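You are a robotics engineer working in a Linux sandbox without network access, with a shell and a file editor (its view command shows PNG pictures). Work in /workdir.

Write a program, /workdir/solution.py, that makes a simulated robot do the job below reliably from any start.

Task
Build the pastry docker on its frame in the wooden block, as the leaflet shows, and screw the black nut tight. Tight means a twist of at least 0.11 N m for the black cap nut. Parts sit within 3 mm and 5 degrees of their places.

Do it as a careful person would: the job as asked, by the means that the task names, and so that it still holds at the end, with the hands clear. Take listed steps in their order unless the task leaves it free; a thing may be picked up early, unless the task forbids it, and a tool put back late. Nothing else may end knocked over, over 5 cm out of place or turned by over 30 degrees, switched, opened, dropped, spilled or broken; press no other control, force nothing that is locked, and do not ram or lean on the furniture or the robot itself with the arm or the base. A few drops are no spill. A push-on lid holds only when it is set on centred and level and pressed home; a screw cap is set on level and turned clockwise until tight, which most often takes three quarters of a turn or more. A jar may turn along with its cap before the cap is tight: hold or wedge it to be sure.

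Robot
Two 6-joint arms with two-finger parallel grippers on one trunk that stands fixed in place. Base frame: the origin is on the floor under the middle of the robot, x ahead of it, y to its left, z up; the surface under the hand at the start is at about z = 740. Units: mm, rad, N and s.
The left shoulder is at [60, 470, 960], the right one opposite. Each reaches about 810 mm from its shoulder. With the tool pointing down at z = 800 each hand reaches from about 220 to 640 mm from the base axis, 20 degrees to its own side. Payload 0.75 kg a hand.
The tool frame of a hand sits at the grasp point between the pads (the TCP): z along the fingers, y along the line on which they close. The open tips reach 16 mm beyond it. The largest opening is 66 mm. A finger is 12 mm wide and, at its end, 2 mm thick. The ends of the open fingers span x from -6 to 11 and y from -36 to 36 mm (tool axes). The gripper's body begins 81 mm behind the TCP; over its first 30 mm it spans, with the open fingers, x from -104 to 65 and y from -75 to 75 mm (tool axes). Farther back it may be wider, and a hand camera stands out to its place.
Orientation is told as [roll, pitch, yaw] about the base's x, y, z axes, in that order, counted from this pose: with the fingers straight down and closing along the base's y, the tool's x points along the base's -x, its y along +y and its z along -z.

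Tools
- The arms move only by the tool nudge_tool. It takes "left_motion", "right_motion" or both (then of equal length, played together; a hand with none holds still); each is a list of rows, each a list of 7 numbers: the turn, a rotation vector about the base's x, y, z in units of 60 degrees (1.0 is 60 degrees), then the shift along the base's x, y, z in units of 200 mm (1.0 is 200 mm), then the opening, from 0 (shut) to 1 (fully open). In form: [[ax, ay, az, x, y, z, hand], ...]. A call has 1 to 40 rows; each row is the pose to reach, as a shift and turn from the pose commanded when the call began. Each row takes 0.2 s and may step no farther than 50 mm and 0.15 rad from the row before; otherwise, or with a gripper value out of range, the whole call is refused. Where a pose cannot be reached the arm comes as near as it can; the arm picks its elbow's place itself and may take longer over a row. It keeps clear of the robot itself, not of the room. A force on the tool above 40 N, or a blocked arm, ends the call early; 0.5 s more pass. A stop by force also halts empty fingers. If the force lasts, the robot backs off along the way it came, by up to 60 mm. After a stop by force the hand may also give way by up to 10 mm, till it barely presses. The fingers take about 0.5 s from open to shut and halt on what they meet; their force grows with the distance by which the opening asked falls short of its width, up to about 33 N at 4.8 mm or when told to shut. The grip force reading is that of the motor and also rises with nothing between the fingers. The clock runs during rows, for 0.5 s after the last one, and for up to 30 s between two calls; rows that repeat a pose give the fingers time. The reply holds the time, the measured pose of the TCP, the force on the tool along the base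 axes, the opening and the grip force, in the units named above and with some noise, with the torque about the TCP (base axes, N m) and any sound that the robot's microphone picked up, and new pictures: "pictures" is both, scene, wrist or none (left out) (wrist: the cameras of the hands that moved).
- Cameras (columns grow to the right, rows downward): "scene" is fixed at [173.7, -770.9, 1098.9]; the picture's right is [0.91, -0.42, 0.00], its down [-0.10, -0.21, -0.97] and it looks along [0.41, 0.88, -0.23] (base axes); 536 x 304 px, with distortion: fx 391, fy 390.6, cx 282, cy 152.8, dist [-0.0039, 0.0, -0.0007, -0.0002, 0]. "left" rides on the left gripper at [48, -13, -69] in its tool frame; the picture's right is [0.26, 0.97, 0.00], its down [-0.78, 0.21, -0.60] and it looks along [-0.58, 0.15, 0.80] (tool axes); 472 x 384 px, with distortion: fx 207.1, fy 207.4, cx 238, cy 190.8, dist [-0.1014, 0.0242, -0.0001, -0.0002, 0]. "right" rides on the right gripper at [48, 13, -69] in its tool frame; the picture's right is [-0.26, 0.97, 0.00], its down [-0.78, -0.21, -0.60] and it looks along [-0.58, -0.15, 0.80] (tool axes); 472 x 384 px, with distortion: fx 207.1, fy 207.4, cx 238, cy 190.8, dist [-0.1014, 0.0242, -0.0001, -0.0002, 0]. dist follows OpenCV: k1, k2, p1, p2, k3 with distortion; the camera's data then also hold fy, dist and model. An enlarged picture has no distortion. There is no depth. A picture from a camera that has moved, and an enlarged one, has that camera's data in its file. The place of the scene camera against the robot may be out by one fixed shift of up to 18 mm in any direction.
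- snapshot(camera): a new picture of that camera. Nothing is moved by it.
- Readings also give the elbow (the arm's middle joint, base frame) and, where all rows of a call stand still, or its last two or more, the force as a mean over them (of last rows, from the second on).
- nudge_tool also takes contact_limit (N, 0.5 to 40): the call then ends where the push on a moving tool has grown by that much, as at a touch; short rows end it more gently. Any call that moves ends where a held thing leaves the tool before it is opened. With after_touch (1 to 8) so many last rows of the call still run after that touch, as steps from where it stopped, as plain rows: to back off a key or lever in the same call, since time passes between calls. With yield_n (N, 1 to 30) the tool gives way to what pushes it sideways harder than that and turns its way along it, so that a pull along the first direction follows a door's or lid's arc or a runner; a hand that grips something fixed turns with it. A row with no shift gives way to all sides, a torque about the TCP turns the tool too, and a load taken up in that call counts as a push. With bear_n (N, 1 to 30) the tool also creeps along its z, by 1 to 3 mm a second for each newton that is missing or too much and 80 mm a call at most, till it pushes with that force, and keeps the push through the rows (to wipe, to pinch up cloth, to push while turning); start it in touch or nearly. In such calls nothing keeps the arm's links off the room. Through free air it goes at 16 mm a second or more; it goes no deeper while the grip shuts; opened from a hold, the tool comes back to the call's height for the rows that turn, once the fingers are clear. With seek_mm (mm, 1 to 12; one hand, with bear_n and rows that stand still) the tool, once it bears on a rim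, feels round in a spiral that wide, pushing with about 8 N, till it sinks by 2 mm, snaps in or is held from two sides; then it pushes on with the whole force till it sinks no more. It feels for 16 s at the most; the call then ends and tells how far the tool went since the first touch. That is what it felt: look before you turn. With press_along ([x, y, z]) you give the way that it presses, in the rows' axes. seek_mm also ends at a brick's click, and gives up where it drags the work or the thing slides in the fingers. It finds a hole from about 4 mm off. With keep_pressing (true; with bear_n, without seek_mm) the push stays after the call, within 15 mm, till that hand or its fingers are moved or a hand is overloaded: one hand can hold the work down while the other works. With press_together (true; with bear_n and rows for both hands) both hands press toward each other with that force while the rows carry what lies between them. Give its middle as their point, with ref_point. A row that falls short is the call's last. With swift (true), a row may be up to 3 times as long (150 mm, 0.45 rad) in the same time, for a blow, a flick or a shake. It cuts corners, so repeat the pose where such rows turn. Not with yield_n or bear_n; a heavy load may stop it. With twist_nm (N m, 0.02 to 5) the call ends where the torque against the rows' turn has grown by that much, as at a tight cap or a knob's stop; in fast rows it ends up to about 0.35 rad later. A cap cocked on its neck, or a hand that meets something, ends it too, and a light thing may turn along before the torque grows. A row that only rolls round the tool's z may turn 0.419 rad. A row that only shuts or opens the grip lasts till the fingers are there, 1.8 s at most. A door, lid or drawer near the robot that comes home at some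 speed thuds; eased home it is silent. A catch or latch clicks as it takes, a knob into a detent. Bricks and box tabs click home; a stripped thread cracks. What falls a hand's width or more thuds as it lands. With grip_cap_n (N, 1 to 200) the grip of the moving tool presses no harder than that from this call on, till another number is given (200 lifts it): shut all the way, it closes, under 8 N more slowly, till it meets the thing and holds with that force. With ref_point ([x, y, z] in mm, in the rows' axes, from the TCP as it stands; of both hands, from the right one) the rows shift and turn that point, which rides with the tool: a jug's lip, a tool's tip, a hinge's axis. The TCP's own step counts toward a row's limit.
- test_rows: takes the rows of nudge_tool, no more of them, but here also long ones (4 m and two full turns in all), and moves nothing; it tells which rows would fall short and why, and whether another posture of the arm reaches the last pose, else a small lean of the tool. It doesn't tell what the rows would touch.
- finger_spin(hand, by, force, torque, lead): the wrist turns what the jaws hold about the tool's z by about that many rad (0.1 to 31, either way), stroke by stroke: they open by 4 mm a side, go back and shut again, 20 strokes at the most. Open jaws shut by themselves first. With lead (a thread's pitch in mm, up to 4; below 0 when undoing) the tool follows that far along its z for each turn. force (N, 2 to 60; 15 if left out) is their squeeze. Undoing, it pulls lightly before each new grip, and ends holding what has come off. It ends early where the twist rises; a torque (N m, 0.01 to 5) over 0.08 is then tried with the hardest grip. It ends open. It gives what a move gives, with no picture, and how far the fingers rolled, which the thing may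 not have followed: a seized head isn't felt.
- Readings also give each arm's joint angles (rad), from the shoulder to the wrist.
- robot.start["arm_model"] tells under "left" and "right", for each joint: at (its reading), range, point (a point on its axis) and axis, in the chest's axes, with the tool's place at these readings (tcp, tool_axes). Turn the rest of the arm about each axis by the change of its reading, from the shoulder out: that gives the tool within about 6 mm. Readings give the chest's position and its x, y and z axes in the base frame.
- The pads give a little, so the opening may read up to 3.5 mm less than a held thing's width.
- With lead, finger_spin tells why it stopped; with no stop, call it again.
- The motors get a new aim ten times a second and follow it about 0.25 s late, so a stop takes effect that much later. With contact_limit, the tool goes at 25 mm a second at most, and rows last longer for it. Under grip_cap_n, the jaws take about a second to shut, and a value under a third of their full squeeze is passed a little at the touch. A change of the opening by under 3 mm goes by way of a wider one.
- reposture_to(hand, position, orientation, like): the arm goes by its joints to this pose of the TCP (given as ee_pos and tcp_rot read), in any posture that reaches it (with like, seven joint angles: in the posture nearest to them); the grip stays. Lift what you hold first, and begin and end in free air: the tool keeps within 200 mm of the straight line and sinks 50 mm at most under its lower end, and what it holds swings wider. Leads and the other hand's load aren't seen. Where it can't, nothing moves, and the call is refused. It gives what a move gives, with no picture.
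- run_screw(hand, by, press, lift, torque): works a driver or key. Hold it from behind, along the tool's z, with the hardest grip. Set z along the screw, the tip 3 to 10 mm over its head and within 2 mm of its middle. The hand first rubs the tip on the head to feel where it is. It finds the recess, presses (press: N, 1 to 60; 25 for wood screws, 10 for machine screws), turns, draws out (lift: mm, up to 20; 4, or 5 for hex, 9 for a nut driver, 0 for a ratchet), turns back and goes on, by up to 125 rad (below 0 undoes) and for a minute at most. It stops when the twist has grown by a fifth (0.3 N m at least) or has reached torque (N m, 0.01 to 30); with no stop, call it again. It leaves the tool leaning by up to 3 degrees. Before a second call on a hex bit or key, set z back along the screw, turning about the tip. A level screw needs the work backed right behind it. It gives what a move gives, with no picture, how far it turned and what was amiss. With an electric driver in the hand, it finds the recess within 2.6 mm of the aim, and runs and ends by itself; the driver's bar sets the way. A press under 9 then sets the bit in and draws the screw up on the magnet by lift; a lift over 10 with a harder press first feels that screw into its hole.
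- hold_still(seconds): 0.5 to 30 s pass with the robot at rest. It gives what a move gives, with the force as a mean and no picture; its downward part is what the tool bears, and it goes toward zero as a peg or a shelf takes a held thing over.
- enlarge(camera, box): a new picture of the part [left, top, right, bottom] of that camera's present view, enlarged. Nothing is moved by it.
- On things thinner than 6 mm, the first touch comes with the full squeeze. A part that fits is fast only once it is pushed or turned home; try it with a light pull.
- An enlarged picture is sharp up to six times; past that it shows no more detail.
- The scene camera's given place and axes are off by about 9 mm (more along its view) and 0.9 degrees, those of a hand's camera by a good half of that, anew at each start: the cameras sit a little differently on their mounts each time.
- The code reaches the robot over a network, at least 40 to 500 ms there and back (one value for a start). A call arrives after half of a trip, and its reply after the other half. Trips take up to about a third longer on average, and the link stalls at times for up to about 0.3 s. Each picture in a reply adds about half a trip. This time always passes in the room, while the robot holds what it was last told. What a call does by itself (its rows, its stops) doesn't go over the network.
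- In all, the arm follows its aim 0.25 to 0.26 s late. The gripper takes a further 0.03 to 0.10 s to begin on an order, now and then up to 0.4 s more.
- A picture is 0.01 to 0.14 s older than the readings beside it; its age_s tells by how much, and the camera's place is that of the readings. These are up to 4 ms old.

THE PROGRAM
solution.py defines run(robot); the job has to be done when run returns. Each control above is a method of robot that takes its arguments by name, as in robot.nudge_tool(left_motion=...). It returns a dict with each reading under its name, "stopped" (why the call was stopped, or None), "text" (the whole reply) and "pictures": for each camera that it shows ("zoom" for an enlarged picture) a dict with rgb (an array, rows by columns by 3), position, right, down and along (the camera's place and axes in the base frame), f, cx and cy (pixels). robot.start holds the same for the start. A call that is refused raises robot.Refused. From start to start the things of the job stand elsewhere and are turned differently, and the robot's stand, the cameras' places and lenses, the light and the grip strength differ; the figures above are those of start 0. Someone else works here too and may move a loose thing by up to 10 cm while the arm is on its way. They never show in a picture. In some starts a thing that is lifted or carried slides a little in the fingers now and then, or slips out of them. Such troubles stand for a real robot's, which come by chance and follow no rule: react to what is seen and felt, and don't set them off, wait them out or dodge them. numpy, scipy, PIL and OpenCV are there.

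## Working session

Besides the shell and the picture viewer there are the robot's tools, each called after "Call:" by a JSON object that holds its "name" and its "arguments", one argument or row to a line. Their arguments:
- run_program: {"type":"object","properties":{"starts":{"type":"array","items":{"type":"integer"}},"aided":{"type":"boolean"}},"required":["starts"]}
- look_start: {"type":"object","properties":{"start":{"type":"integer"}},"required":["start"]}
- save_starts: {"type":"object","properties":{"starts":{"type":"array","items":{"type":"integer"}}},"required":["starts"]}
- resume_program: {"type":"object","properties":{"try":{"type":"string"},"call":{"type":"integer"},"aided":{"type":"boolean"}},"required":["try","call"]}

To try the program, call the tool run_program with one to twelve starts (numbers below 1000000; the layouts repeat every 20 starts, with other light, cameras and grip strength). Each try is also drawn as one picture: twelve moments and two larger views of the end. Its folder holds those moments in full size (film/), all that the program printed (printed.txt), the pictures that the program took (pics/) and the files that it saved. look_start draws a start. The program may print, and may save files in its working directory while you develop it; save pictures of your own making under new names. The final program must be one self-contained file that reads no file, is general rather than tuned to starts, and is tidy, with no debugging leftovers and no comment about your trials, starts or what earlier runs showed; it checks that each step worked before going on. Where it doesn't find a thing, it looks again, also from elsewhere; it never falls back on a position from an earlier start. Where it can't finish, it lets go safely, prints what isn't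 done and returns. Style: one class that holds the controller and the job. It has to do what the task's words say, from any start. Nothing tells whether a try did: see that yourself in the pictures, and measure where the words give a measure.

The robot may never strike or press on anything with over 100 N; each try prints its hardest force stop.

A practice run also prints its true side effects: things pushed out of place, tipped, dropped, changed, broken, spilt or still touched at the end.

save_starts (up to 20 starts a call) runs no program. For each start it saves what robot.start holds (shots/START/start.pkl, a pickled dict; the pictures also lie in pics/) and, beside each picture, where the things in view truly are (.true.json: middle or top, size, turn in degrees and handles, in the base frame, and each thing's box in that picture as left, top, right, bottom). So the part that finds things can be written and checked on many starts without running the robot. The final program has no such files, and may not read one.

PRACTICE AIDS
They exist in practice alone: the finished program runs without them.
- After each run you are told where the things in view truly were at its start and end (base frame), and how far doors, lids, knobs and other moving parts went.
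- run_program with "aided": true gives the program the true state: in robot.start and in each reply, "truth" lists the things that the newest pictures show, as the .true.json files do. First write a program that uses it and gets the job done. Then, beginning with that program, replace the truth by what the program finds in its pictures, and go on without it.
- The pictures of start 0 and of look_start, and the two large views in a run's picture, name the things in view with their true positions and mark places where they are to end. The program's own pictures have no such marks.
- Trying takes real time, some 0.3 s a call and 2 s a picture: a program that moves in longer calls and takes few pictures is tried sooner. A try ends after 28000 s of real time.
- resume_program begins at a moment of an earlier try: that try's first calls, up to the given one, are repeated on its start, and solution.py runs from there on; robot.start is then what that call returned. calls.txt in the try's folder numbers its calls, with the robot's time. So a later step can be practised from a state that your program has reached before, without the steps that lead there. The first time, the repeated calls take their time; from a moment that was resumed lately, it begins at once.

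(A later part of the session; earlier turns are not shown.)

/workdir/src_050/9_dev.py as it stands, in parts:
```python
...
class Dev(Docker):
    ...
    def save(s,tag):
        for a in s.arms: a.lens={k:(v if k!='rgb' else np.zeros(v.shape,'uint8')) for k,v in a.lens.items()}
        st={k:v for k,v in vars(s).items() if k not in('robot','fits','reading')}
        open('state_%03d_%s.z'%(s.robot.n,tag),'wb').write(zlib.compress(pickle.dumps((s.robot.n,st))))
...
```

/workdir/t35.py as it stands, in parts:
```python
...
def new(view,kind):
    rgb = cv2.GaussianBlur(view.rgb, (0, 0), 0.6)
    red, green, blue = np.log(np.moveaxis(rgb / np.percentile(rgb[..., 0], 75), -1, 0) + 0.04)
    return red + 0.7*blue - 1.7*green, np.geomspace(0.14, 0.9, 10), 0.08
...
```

Call:
{"name": "run_program", "arguments": {
  "starts": [124,125,126,127,128,129,130,131,132,133,134,135]
}}

```text
start 124: the program ran to its end; ended at 819 s after 455 calls; force stops 0; side effects: none; picture: runs/051_start124/film.png
truly, at the start (base frame, mm): spiked wheel middle [507.0, 217.0, 754.0], turned -94.0 degrees; red spacer middle [627.0, -182.0, 754.0], turned -90.0 degrees; spiked wheel middle [512.0, -193.0, 754.0], turned -78.0 degrees; red spacer middle [619.0, 205.0, 754.0], turned -94.0 degrees; spiked wheel middle [620.0, 292.0, 754.0], turned -74.0 degrees; red spacer middle [507.0, -281.0, 754.0], turned -90.0 degrees; spiked wheel middle [617.0, -272.0, 754.0], turned -83.0 degrees; black cap nut middle [515.0, 305.0, 757.0], turned -94.0 degrees; docker frame middle [536.0, -13.0, 817.0], turned -90.0 degrees; wooden assembly block middle [536.0, 0.0, 783.0], turned -90.0 degrees; yellow cutting board middle [567.0, -232.0, 744.0], turned -90.0 degrees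; yellow cutting board middle [567.0, 253.0, 744.0], turned -94.0 degrees
truly, at the end (base frame, mm): spiked wheel middle [536.0, 64.0, 789.0], turned -123.0 degrees; red spacer middle [536.0, 64.0, 839.0], turned -71.0 degrees; spiked wheel middle [536.0, 64.0, 829.0], turned -94.0 degrees; red spacer middle [536.0, 64.0, 799.0], turned -134.0 degrees; spiked wheel middle [536.0, 64.0, 809.0], turned -124.0 degrees; red spacer middle [536.0, 64.0, 819.0], turned -64.0 degrees; spiked wheel middle [535.0, 64.0, 849.0], turned -63.0 degrees; black cap nut middle [536.0, 64.0, 864.0], turned -103.0 degrees; yellow cutting board middle [567.0, 253.0, 744.0], turned -94.0 degrees; yellow cutting board middle [565.0, -232.0, 744.0], turned -90.0 degrees; docker frame middle [530.0, -14.0, 817.0], turned -94.0 degrees; wooden assembly block middle [531.0, -1.0, 783.0], turned -94.0 degrees
The nut bears a twist of 0.23 N m.
The docker is built and its nut is tight.

start 125: the program ran to its end; ended at 744 s after 448 calls; force stops 0; side effects: none; picture: runs/051_start125/film.png
truly, at the start (base frame, mm): spiked wheel middle [511.0, 197.0, 754.0], turned -89.0 degrees; red spacer middle [625.0, -182.0, 754.0], turned -85.0 degrees; spiked wheel middle [511.0, -202.0, 754.0], turned -73.0 degrees; red spacer middle [624.0, 195.0, 754.0], turned -89.0 degrees; spiked wheel middle [617.0, 282.0, 754.0], turned -69.0 degrees; red spacer middle [513.0, -290.0, 754.0], turned -85.0 degrees; spiked wheel middle [622.0, -273.0, 754.0], turned -78.0 degrees; black cap nut middle [512.0, 285.0, 757.0], turned -89.0 degrees; docker frame middle [536.0, -13.0, 817.0], turned -90.0 degrees; wooden assembly block middle [536.0, 0.0, 783.0], turned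 -90.0 degrees; yellow cutting board middle [568.0, 238.0, 744.0], turned -89.0 degrees
truly, at the end (base frame, mm): spiked wheel middle [540.0, 62.0, 789.0], turned -122.0 degrees; spiked wheel middle [541.0, 62.0, 829.0], turned -93.0 degrees; spiked wheel middle [540.0, 62.0, 809.0], turned -123.0 degrees; spiked wheel middle [541.0, 62.0, 849.0], turned -32.0 degrees; black cap nut middle [541.0, 62.0, 864.0], turned -94.0 degrees; yellow cutting board middle [568.0, -237.0, 744.0], turned -85.0 degrees; yellow cutting board middle [568.0, 238.0, 744.0], turned -88.0 degrees; docker frame middle [537.0, -16.0, 817.0], turned -92.0 degrees; wooden assembly block middle [537.0, -2.0, 783.0], turned -91.0 degrees
The nut bears a twist of 0.21 N m.
The docker is built and its nut is tight.

start 126: the program ran to its end; ended at 853 s after 506 calls; force stops 0; side effects: none; picture: runs/051_start126/film.png
truly, at the start (base frame, mm): spiked wheel middle [509.0, 213.0, 754.0], turned -89.0 degrees; red spacer middle [626.0, -200.0, 754.0], turned -90.0 degrees; spiked wheel middle [511.0, -210.0, 754.0], turned -78.0 degrees; red spacer middle [622.0, 211.0, 754.0], turned -89.0 degrees; spiked wheel middle [615.0, 298.0, 754.0], turned -69.0 degrees; red spacer middle [506.0, -298.0, 754.0], turned -90.0 degrees; spiked wheel middle [616.0, -290.0, 754.0], turned -83.0 degrees; black cap nut middle [510.0, 301.0, 757.0], turned -89.0 degrees; docker frame middle [536.0, -13.0, 817.0], turned -90.0 degrees; wooden assembly block middle [536.0, 0.0, 783.0], turned -90.0 degrees; yellow cutting board middle [566.0, 255.0, 744.0], turned -89.0 degrees
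truly, at the end (base frame, mm): spiked wheel middle [543.0, 60.0, 829.0], turned 90.0 degrees; spiked wheel middle [543.0, 60.0, 809.0], turned -61.0 degrees; red spacer middle [543.0, 59.0, 799.0], turned -128.0 degrees; spiked wheel middle [542.0, 59.0, 789.0], turned -122.0 degrees; red spacer middle [542.0, 60.0, 819.0], turned -59.0 degrees; spiked wheel middle [543.0, 60.0, 849.0], turned -31.0 degrees; black cap nut middle [544.0, 59.0, 864.0], turned -95.0 degrees; yellow cutting board middle [565.0, 253.0, 744.0], turned -88.0 degrees; yellow cutting board middle [566.0, -250.0, 744.0], turned -90.0 degrees; docker frame middle [538.0, -19.0, 817.0], turned -94.0 degrees; wooden assembly block middle [538.0, -5.0, 783.0], turned -93.0 degrees
The nut bears a twist of 0.25 N m.
The docker is built and its nut is tight.

start 127: the program ran to its end; ended at 872 s after 424 calls; force stops 0; side effects: none; picture: runs/051_start127/film.png
truly, at the start (base frame, mm): spiked wheel middle [508.0, 210.0, 754.0], turned -90.0 degrees; red spacer middle [619.0, -184.0, 754.0], turned -81.0 degrees; spiked wheel middle [507.0, -211.0, 754.0], turned -69.0 degrees; red spacer middle [621.0, 205.0, 754.0], turned -90.0 degrees; spiked wheel middle [616.0, 292.0, 754.0], turned -70.0 degrees; red spacer middle [515.0, -299.0, 754.0], turned -81.0 degrees; spiked wheel middle [622.0, -275.0, 754.0], turned -74.0 degrees; black cap nut middle [511.0, 298.0, 757.0], turned -90.0 degrees; docker frame middle [536.0, -13.0, 817.0], turned -90.0 degrees; wooden assembly block middle [536.0, 0.0, 783.0], turned -90.0 degrees; yellow cutting board middle [566.0, 250.0, 744.0], turned -90.0 degrees; yellow cutting board middle [567.0, -242.0, 744.0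], turned -81.0 degrees
truly, at the end (base frame, mm): spiked wheel middle [537.0, 66.0, 789.0], turned -120.0 degrees; red spacer middle [537.0, 65.0, 839.0], turned -54.0 degrees; spiked wheel middle [537.0, 65.0, 829.0], turned -28.0 degrees; red spacer middle [537.0, 65.0, 799.0], turned -124.0 degrees; spiked wheel middle [536.0, 65.0, 809.0], turned -119.0 degrees; red spacer middle [537.0, 65.0, 819.0], turned -46.0 degrees; spiked wheel middle [537.0, 65.0, 849.0], turned -29.0 degrees; black cap nut middle [537.0, 65.0, 864.0], turned -95.0 degrees; yellow cutting board middle [566.0, 250.0, 744.0], turned -90.0 degrees; yellow cutting board middle [567.0, -242.0, 744.0], turned -81.0 degrees; docker frame middle [536.0, -13.0, 817.0], turned -90.0 degrees; wooden assembly block middle [536.0, 0.0, 783.0], turned -90.0 degrees
The nut bears a twist of 0.17 N m.
The docker is built and its nut is tight.

start 128: the program ran to its end; ended at 771 s after 449 calls; force stops 0; side effects: none; picture: runs/051_start128/film.png
truly, at the start (base frame, mm): spiked wheel middle [508.0, 210.0, 754.0], turned -90.0 degrees; red spacer middle [653.0, -212.0, 754.0], turned -104.0 degrees; spiked wheel middle [539.0, -195.0, 754.0], turned -92.0 degrees; red spacer middle [621.0, 205.0, 754.0], turned -90.0 degrees; spiked wheel middle [616.0, 292.0, 754.0], turned -70.0 degrees; red spacer middle [513.0, -279.0, 754.0], turned -104.0 degrees; spiked wheel middle [622.0, -297.0, 754.0], turned -97.0 degrees; black cap nut middle [511.0, 298.0, 757.0], turned -90.0 degrees; docker frame middle [536.0, -13.0, 817.0], turned -90.0 degrees; wooden assembly block middle [536.0, 0.0, 783.0], turned -90.0 degrees; yellow cutting board middle [566.0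, 250.0, 744.0], turned -90.0 degrees; yellow cutting board middle [583.0, -246.0, 744.0], turned -104.0 degrees
truly, at the end (base frame, mm): spiked wheel middle [537.0, 62.0, 789.0], turned -119.0 degrees; spiked wheel middle [537.0, 62.0, 829.0], turned -119.0 degrees; spiked wheel middle [537.0, 62.0, 809.0], turned -120.0 degrees; red spacer middle [537.0, 62.0, 819.0], turned -75.0 degrees; spiked wheel middle [537.0, 62.0, 849.0], turned -60.0 degrees; black cap nut middle [537.0, 62.0, 864.0], turned -93.0 degrees; yellow cutting board middle [564.0, 246.0, 744.0], turned -89.0 degrees; yellow cutting board middle [584.0, -246.0, 744.0], turned -104.0 degrees; docker frame middle [536.0, -16.0, 817.0], turned -91.0 degrees; wooden assembly block middle [536.0, -3.0, 783.0], turned -90.0 degrees
The nut bears a twist of 0.21 N m.
The docker is built and its nut is tight.

start 129: the program ran to its end; ended at 837 s after 507 calls; force stops 0; side effects: none; picture: runs/051_start129/film.png
truly, at the start (base frame, mm): spiked wheel middle [509.0, 210.0, 754.0], turned -95.0 degrees; red spacer middle [633.0, -199.0, 754.0], turned -94.0 degrees; spiked wheel middle [518.0, -201.0, 754.0], turned -82.0 degrees; red spacer middle [621.0, 194.0, 754.0], turned -95.0 degrees; spiked wheel middle [624.0, 282.0, 754.0], turned -75.0 degrees; red spacer middle [507.0, -288.0, 754.0], turned -94.0 degrees; spiked wheel middle [617.0, -288.0, 754.0], turned -87.0 degrees; black cap nut middle [520.0, 297.0, 757.0], turned -95.0 degrees; docker frame middle [536.0, -13.0, 817.0], turned -90.0 degrees; wooden assembly block middle [536.0, 0.0, 783.0], turned -90.0 degrees; yellow cutting board middle [570.0, -244.0, 744.0], turned -94.0 degrees
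truly, at the end (base frame, mm): spiked wheel middle [539.0, 60.0, 789.0], turned -152.0 degrees; red spacer middle [541.0, 60.0, 839.0], turned -46.0 degrees; spiked wheel middle [540.0, 60.0, 829.0], turned -93.0 degrees; red spacer middle [540.0, 60.0, 799.0], turned -141.0 degrees; spiked wheel middle [540.0, 60.0, 809.0], turned -32.0 degrees; red spacer middle [540.0, 60.0, 819.0], turned -63.0 degrees; spiked wheel middle [541.0, 60.0, 849.0], turned 90.0 degrees; black cap nut middle [541.0, 60.0, 864.0], turned -102.0 degrees; yellow cutting board middle [570.0, -244.0, 744.0], turned -94.0 degrees; yellow cutting board middle [570.0, 244.0, 744.0], turned -95.0 degrees; docker frame middle [538.0, -18.0, 817.0], turned -92.0 degrees; wooden assembly block middle [538.0, -4.0, 783.0], turned -91.0 degrees
The nut bears a twist of 0.29 N m.
The docker is built and its nut is tight.

start 130: the program ran to its end; ended at 893 s after 433 calls; force stops 0; side effects: none; picture: runs/051_start130/film.png
truly, at the start (base frame, mm): spiked wheel middle [507.0, 209.0, 754.0], turned -97.0 degrees; red spacer middle [632.0, -197.0, 754.0], turned -92.0 degrees; spiked wheel middle [517.0, -202.0, 754.0], turned -80.0 degrees; red spacer middle [618.0, 191.0, 754.0], turned -97.0 degrees; spiked wheel middle [623.0, 278.0, 754.0], turned -77.0 degrees; red spacer middle [508.0, -290.0, 754.0], turned -92.0 degrees; spiked wheel middle [618.0, -286.0, 754.0], turned -85.0 degrees; black cap nut middle [520.0, 296.0, 757.0], turned -97.0 degrees; docker frame middle [536.0, -13.0, 817.0], turned -90.0 degrees; yellow cutting board middle [570.0, -244.0, 744.0], turned -92.0 degrees; wooden assembly block middle [536.0, 0.0, 783.0], turned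 -90.0 degrees; yellow cutting board middle [569.0, 242.0, 744.0], turned -97.0 degrees
truly, at the end (base frame, mm): spiked wheel middle [537.0, 62.0, 789.0], turned -121.0 degrees; spiked wheel middle [537.0, 62.0, 829.0], turned -30.0 degrees; red spacer middle [537.0, 62.0, 799.0], turned -133.0 degrees; spiked wheel middle [537.0, 62.0, 809.0], turned -120.0 degrees; spiked wheel middle [537.0, 62.0, 849.0], turned -32.0 degrees; black cap nut middle [537.0, 62.0, 864.0], turned -103.0 degrees; yellow cutting board middle [569.0, 242.0, 744.0], turned -97.0 degrees; yellow cutting board middle [571.0, -246.0, 744.0], turned -92.0 degrees; docker frame middle [536.0, -16.0, 817.0], turned -91.0 degrees; wooden assembly block middle [536.0, -3.0, 783.0], turned -91.0 degrees
The nut bears a twist of 0.25 N m.
The docker is built and its nut is tight.

start 131: the program ran to its end; ended at 785 s after 456 calls; force stops 0; side effects: none; picture: runs/051_start131/film.png
truly, at the start (base frame, mm): spiked wheel middle [508.0, 210.0, 754.0], turned -90.0 degrees; red spacer middle [638.0, -201.0, 754.0], turned -96.0 degrees; spiked wheel middle [522.0, -199.0, 754.0], turned -84.0 degrees; red spacer middle [621.0, 205.0, 754.0], turned -90.0 degrees; spiked wheel middle [616.0, 292.0, 754.0], turned -70.0 degrees; red spacer middle [509.0, -286.0, 754.0], turned -96.0 degrees; spiked wheel middle [619.0, -289.0, 754.0], turned -89.0 degrees; black cap nut middle [511.0, 298.0, 757.0], turned -90.0 degrees; docker frame middle [536.0, -13.0, 817.0], turned -90.0 degrees; wooden assembly block middle [536.0, 0.0, 783.0], turned -90.0 degrees; yellow cutting board middle [573.0, -245.0, 744.0], turned -96.0 degrees
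truly, at the end (base frame, mm): spiked wheel middle [535.0, 66.0, 789.0], turned -121.0 degrees; spiked wheel middle [536.0, 66.0, 829.0], turned -123.0 degrees; spiked wheel middle [535.0, 67.0, 809.0], turned -121.0 degrees; spiked wheel middle [537.0, 66.0, 849.0], turned -91.0 degrees; black cap nut middle [537.0, 66.0, 864.0], turned -100.0 degrees; yellow cutting board middle [566.0, 250.0, 744.0], turned -90.0 degrees; yellow cutting board middle [572.0, -244.0, 744.0], turned -95.0 degrees; docker frame middle [535.0, -12.0, 817.0], turned -90.0 degrees; wooden assembly block middle [535.0, 1.0, 783.0], turned -90.0 degrees
The nut bears a twist of 0.26 N m.
The docker is built and its nut is tight.

start 132: the program ran to its end; ended at 809 s after 453 calls; force stops 0; side effects: none; picture: runs/051_start132/film.png
truly, at the start (base frame, mm): spiked wheel middle [508.0, 210.0, 754.0], turned -90.0 degrees; red spacer middle [625.0, -179.0, 754.0], turned -88.0 degrees; spiked wheel middle [510.0, -193.0, 754.0], turned -76.0 degrees; red spacer middle [621.0, 205.0, 754.0], turned -90.0 degrees; spiked wheel middle [616.0, 292.0, 754.0], turned -70.0 degrees; red spacer middle [509.0, -281.0, 754.0], turned -88.0 degrees; spiked wheel middle [618.0, -269.0, 754.0], turned -81.0 degrees; black cap nut middle [511.0, 298.0, 757.0], turned -90.0 degrees; docker frame middle [536.0, -13.0, 817.0], turned -90.0 degrees; yellow cutting board middle [566.0, 250.0, 744.0], turned -90.0 degrees; wooden assembly block middle [536.0, 0.0, 783.0], turned -90.0 degrees; yellow cutting board middle [567.0, -231.0, 744.0], turned -88.0 degrees
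truly, at the end (base frame, mm): spiked wheel middle [538.0, 65.0, 789.0], turned -118.0 degrees; spiked wheel middle [539.0, 64.0, 829.0], turned -91.0 degrees; red spacer middle [538.0, 64.0, 799.0], turned -126.0 degrees; spiked wheel middle [538.0, 64.0, 809.0], turned -120.0 degrees; red spacer middle [538.0, 64.0, 819.0], turned -56.0 degrees; spiked wheel middle [539.0, 64.0, 849.0], turned -31.0 degrees; black cap nut middle [540.0, 64.0, 864.0], turned -96.0 degrees; yellow cutting board middle [566.0, 250.0, 744.0], turned -90.0 degrees; yellow cutting board middle [565.0, -227.0, 744.0], turned -88.0 degrees; docker frame middle [537.0, -14.0, 817.0], turned -91.0 degrees
The nut bears a twist of 0.18 N m.
The docker is built and its nut is tight.

start 133: the program ran to its end; ended at 855 s after 444 calls; force stops 0; side effects: none; picture: runs/051_start133/film.png
truly, at the start (base frame, mm): spiked wheel middle [508.0, 210.0, 754.0], turned -90.0 degrees; red spacer middle [626.0, -200.0, 754.0], turned -90.0 degrees; spiked wheel middle [511.0, -210.0, 754.0], turned -78.0 degrees; red spacer middle [621.0, 205.0, 754.0], turned -90.0 degrees; spiked wheel middle [616.0, 292.0, 754.0], turned -70.0 degrees; red spacer middle [506.0, -298.0, 754.0], turned -90.0 degrees; spiked wheel middle [616.0, -290.0, 754.0], turned -83.0 degrees; black cap nut middle [511.0, 298.0, 757.0], turned -90.0 degrees; docker frame middle [536.0, -13.0, 817.0], turned -90.0 degrees; wooden assembly block middle [536.0, 0.0, 783.0], turned -90.0 degrees; yellow cutting board middle [566.0, 250.0, 744.0], turned -90.0 degrees; yellow cutting board middle [566.0, -250.0, 744.0], turned -90.0 degrees
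truly, at the end (base frame, mm): spiked wheel middle [539.0, 60.0, 789.0], turned -123.0 degrees; red spacer middle [540.0, 60.0, 839.0], turned -62.0 degrees; spiked wheel middle [540.0, 60.0, 829.0], turned -62.0 degrees; red spacer middle [539.0, 60.0, 799.0], turned -128.0 degrees; spiked wheel middle [540.0, 60.0, 809.0], turned -122.0 degrees; red spacer middle [540.0, 60.0, 819.0], turned -57.0 degrees; spiked wheel middle [540.0, 60.0, 849.0], turned -33.0 degrees; black cap nut middle [540.0, 60.0, 864.0], turned -97.0 degrees; yellow cutting board middle [566.0, 250.0, 744.0], turned -90.0 degrees; yellow cutting board middle [566.0, -253.0, 744.0], turned -91.0 degrees; docker frame middle [537.0, -18.0, 817.0], turned -92.0 degrees; wooden assembly block middle [538.0, -5.0, 783.0], turned -91.0 degrees
The nut bears a twist of 0.15 N m.
The docker is built and its nut is tight.

start 134: the program ran to its end; ended at 906 s after 540 calls; force stops 0; side effects: none; picture: runs/051_start134/film.png
truly, at the start (base frame, mm): spiked wheel middle [508.0, 210.0, 754.0], turned -90.0 degrees; red spacer middle [626.0, -200.0, 754.0], turned -90.0 degrees; spiked wheel middle [511.0, -210.0, 754.0], turned -78.0 degrees; red spacer middle [621.0, 205.0, 754.0], turned -90.0 degrees; spiked wheel middle [616.0, 292.0, 754.0], turned -70.0 degrees; red spacer middle [506.0, -298.0, 754.0], turned -90.0 degrees; spiked wheel middle [616.0, -290.0, 754.0], turned -83.0 degrees; black cap nut middle [511.0, 298.0, 757.0], turned -90.0 degrees; docker frame middle [536.0, -13.0, 817.0], turned -90.0 degrees; wooden assembly block middle [536.0, 0.0, 783.0], turned -90.0 degrees; yellow cutting board middle [566.0, -250.0, 744.0], turned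 -90.0 degrees
truly, at the end (base frame, mm): spiked wheel middle [540.0, 66.0, 789.0], turned -121.0 degrees; red spacer middle [540.0, 66.0, 839.0], turned -60.0 degrees; spiked wheel middle [540.0, 66.0, 829.0], turned -60.0 degrees; red spacer middle [540.0, 66.0, 799.0], turned -127.0 degrees; spiked wheel middle [540.0, 66.0, 809.0], turned -121.0 degrees; red spacer middle [540.0, 66.0, 819.0], turned -60.0 degrees; spiked wheel middle [540.0, 66.0, 849.0], turned -30.0 degrees; black cap nut middle [540.0, 66.0, 864.0], turned -97.0 degrees; yellow cutting board middle [566.0, -250.0, 744.0], turned -90.0 degrees; yellow cutting board middle [566.0, 250.0, 744.0], turned -90.0 degrees; docker frame middle [535.0, -12.0, 817.0], turned -93.0 degrees; wooden assembly block middle [536.0, 1.0, 783.0], turned -93.0 degrees
The nut bears a twist of 0.23 N m.
The docker is built and its nut is tight.

start 135: the program ran to its end; ended at 769 s after 424 calls; force stops 0; side effects: none; picture: runs/051_start135/film.png
truly, at the start (base frame, mm): spiked wheel middle [510.0, 215.0, 754.0], turned -96.0 degrees; red spacer middle [626.0, -200.0, 754.0], turned -90.0 degrees; spiked wheel middle [511.0, -210.0, 754.0], turned -78.0 degrees; red spacer middle [622.0, 198.0, 754.0], turned -96.0 degrees; spiked wheel middle [625.0, 285.0, 754.0], turned -76.0 degrees; red spacer middle [506.0, -298.0, 754.0], turned -90.0 degrees; spiked wheel middle [616.0, -290.0, 754.0], turned -83.0 degrees; black cap nut middle [521.0, 302.0, 757.0], turned -96.0 degrees; docker frame middle [536.0, -13.0, 817.0], turned -90.0 degrees; wooden assembly block middle [536.0, 0.0, 783.0], turned -90.0 degrees; yellow cutting board middle [566.0, -250.0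, 744.0], turned -90.0 degrees; yellow cutting board middle [571.0, 249.0, 744.0], turned -96.0 degrees
truly, at the end (base frame, mm): spiked wheel middle [537.0, 64.0, 789.0], turned -120.0 degrees; spiked wheel middle [537.0, 64.0, 829.0], turned -61.0 degrees; red spacer middle [537.0, 64.0, 799.0], turned -133.0 degrees; spiked wheel middle [537.0, 63.0, 809.0], turned -121.0 degrees; red spacer middle [537.0, 63.0, 819.0], turned -56.0 degrees; spiked wheel middle [538.0, 63.0, 849.0], turned -31.0 degrees; black cap nut middle [538.0, 64.0, 864.0], turned -101.0 degrees; yellow cutting board middle [566.0, -250.0, 744.0], turned -90.0 degrees; yellow cutting board middle [569.0, 244.0, 744.0], turned -96.0 degrees; docker frame middle [536.0, -15.0, 817.0], turned -91.0 degrees; wooden assembly block middle [536.0, -1.0, 783.0], turned -90.0 degrees
The nut bears a twist of 0.18 N m.
The docker is built and its nut is tight.
```

```bash
cd /workdir; cmp solution.py final_050.py && echo unchanged; grep -nE "open\(|pickle|truth|self\.note|self\.seen|import |^class |^def run|print\(" solution.py | cut -c1-110; python - <<'E'
from PIL import Image, ImageDraw
import glob
rows=[]
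for s in range(124,136):
    d='runs/051_start%d'%s
    A=[l.split() for l in open(d+'/calls.txt')]; A=[a for a in A if a[0].isdigit()]
    C=[int(c[0]) for c in A if c[-1] in('enlarge','snapshot')]
    R=[int(c[0]) for c in A if c[-1]=='reposture_to'][2:]; print(s,R,len(A))
    F=[f for f in sorted(glob.glob(d+'/pics/*.png')) if '/000_' not in f]
    for r in R:
        if r<len(A)-35:
            i=max(k for k,n in enumerate(C) if n<r); w=[k for k in range(i+1,len(F)) if not F[k].endswith('zoom.png')]
            w=w[0] if w else i+2; z=next(k for k in range(w+1,len(F)) if F[k].endswith('zoom.png'))
            rows+=[(s,C[k],F[k]) for k in (i,i+1,z-1,z)]
W=Image.new('RGB',(8*210,-(-len(rows)//8)*171))
for i,(s,n,f) in enumerate(rows):
    c=Image.open(f).convert('RGB').resize((210,171),Image.LANCZOS); ImageDraw.Draw(c).text((4,4),'%d call %d'%(s,n),fill='lime'); W.paste(c,(i%8*210,i//8*171))
W.save('m.png')
E
```

```text
unchanged
7:from types import SimpleNamespace
9:import cv2
10:import numpy as np
11:from scipy.ndimage import map_coordinates, maximum_filter
12:from scipy.optimize import least_squares
13:from scipy.spatial.transform import Rotation
474:class Docker:
1346:                    print(f"The nut bears a twist of {twist:.2f} N m.")
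1401:            print("The docker is built and its nut is tight.")
1403:            print(f"Not done: {trouble}. Still to fit: {', '.join(ORDER[self.level:])}.")
1407:            print(f"Not done: the hand could not be taken clear ({trouble}).")
1410:def run(robot):
124 [441] 455
125 [433] 448
126 [54, 283, 484] 506
127 [] 424
128 [142, 435] 449
129 [54, 140, 334, 496] 507
130 [422] 433
131 [259, 420, 445] 456
132 [58, 438] 453
133 [] 444
134 [529] 540
135 [414] 424
```

View /workdir/m.png

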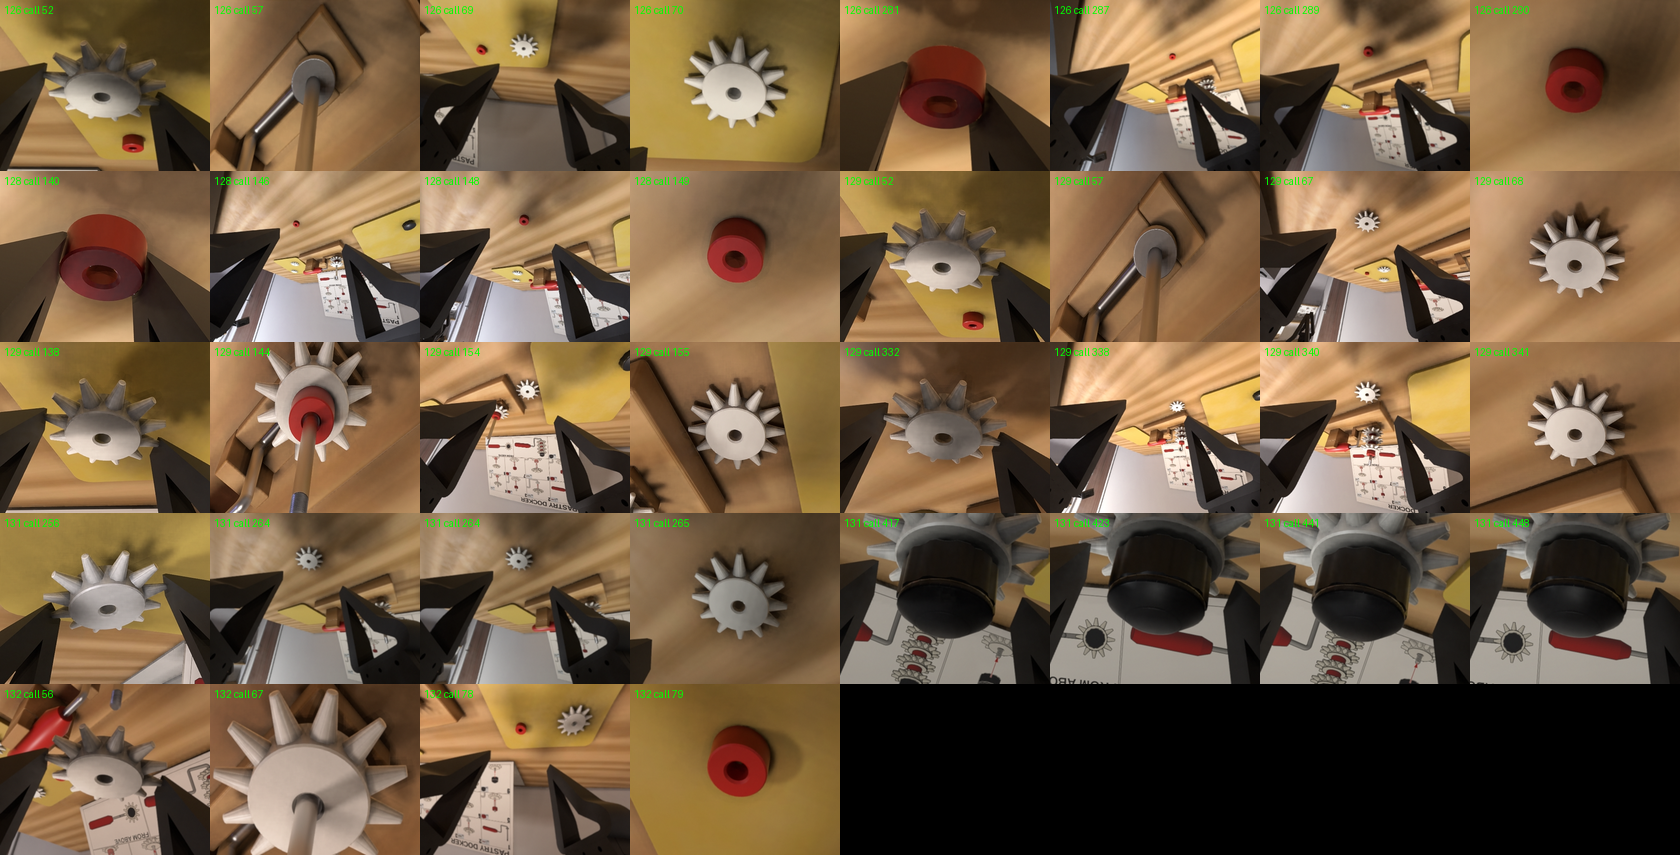

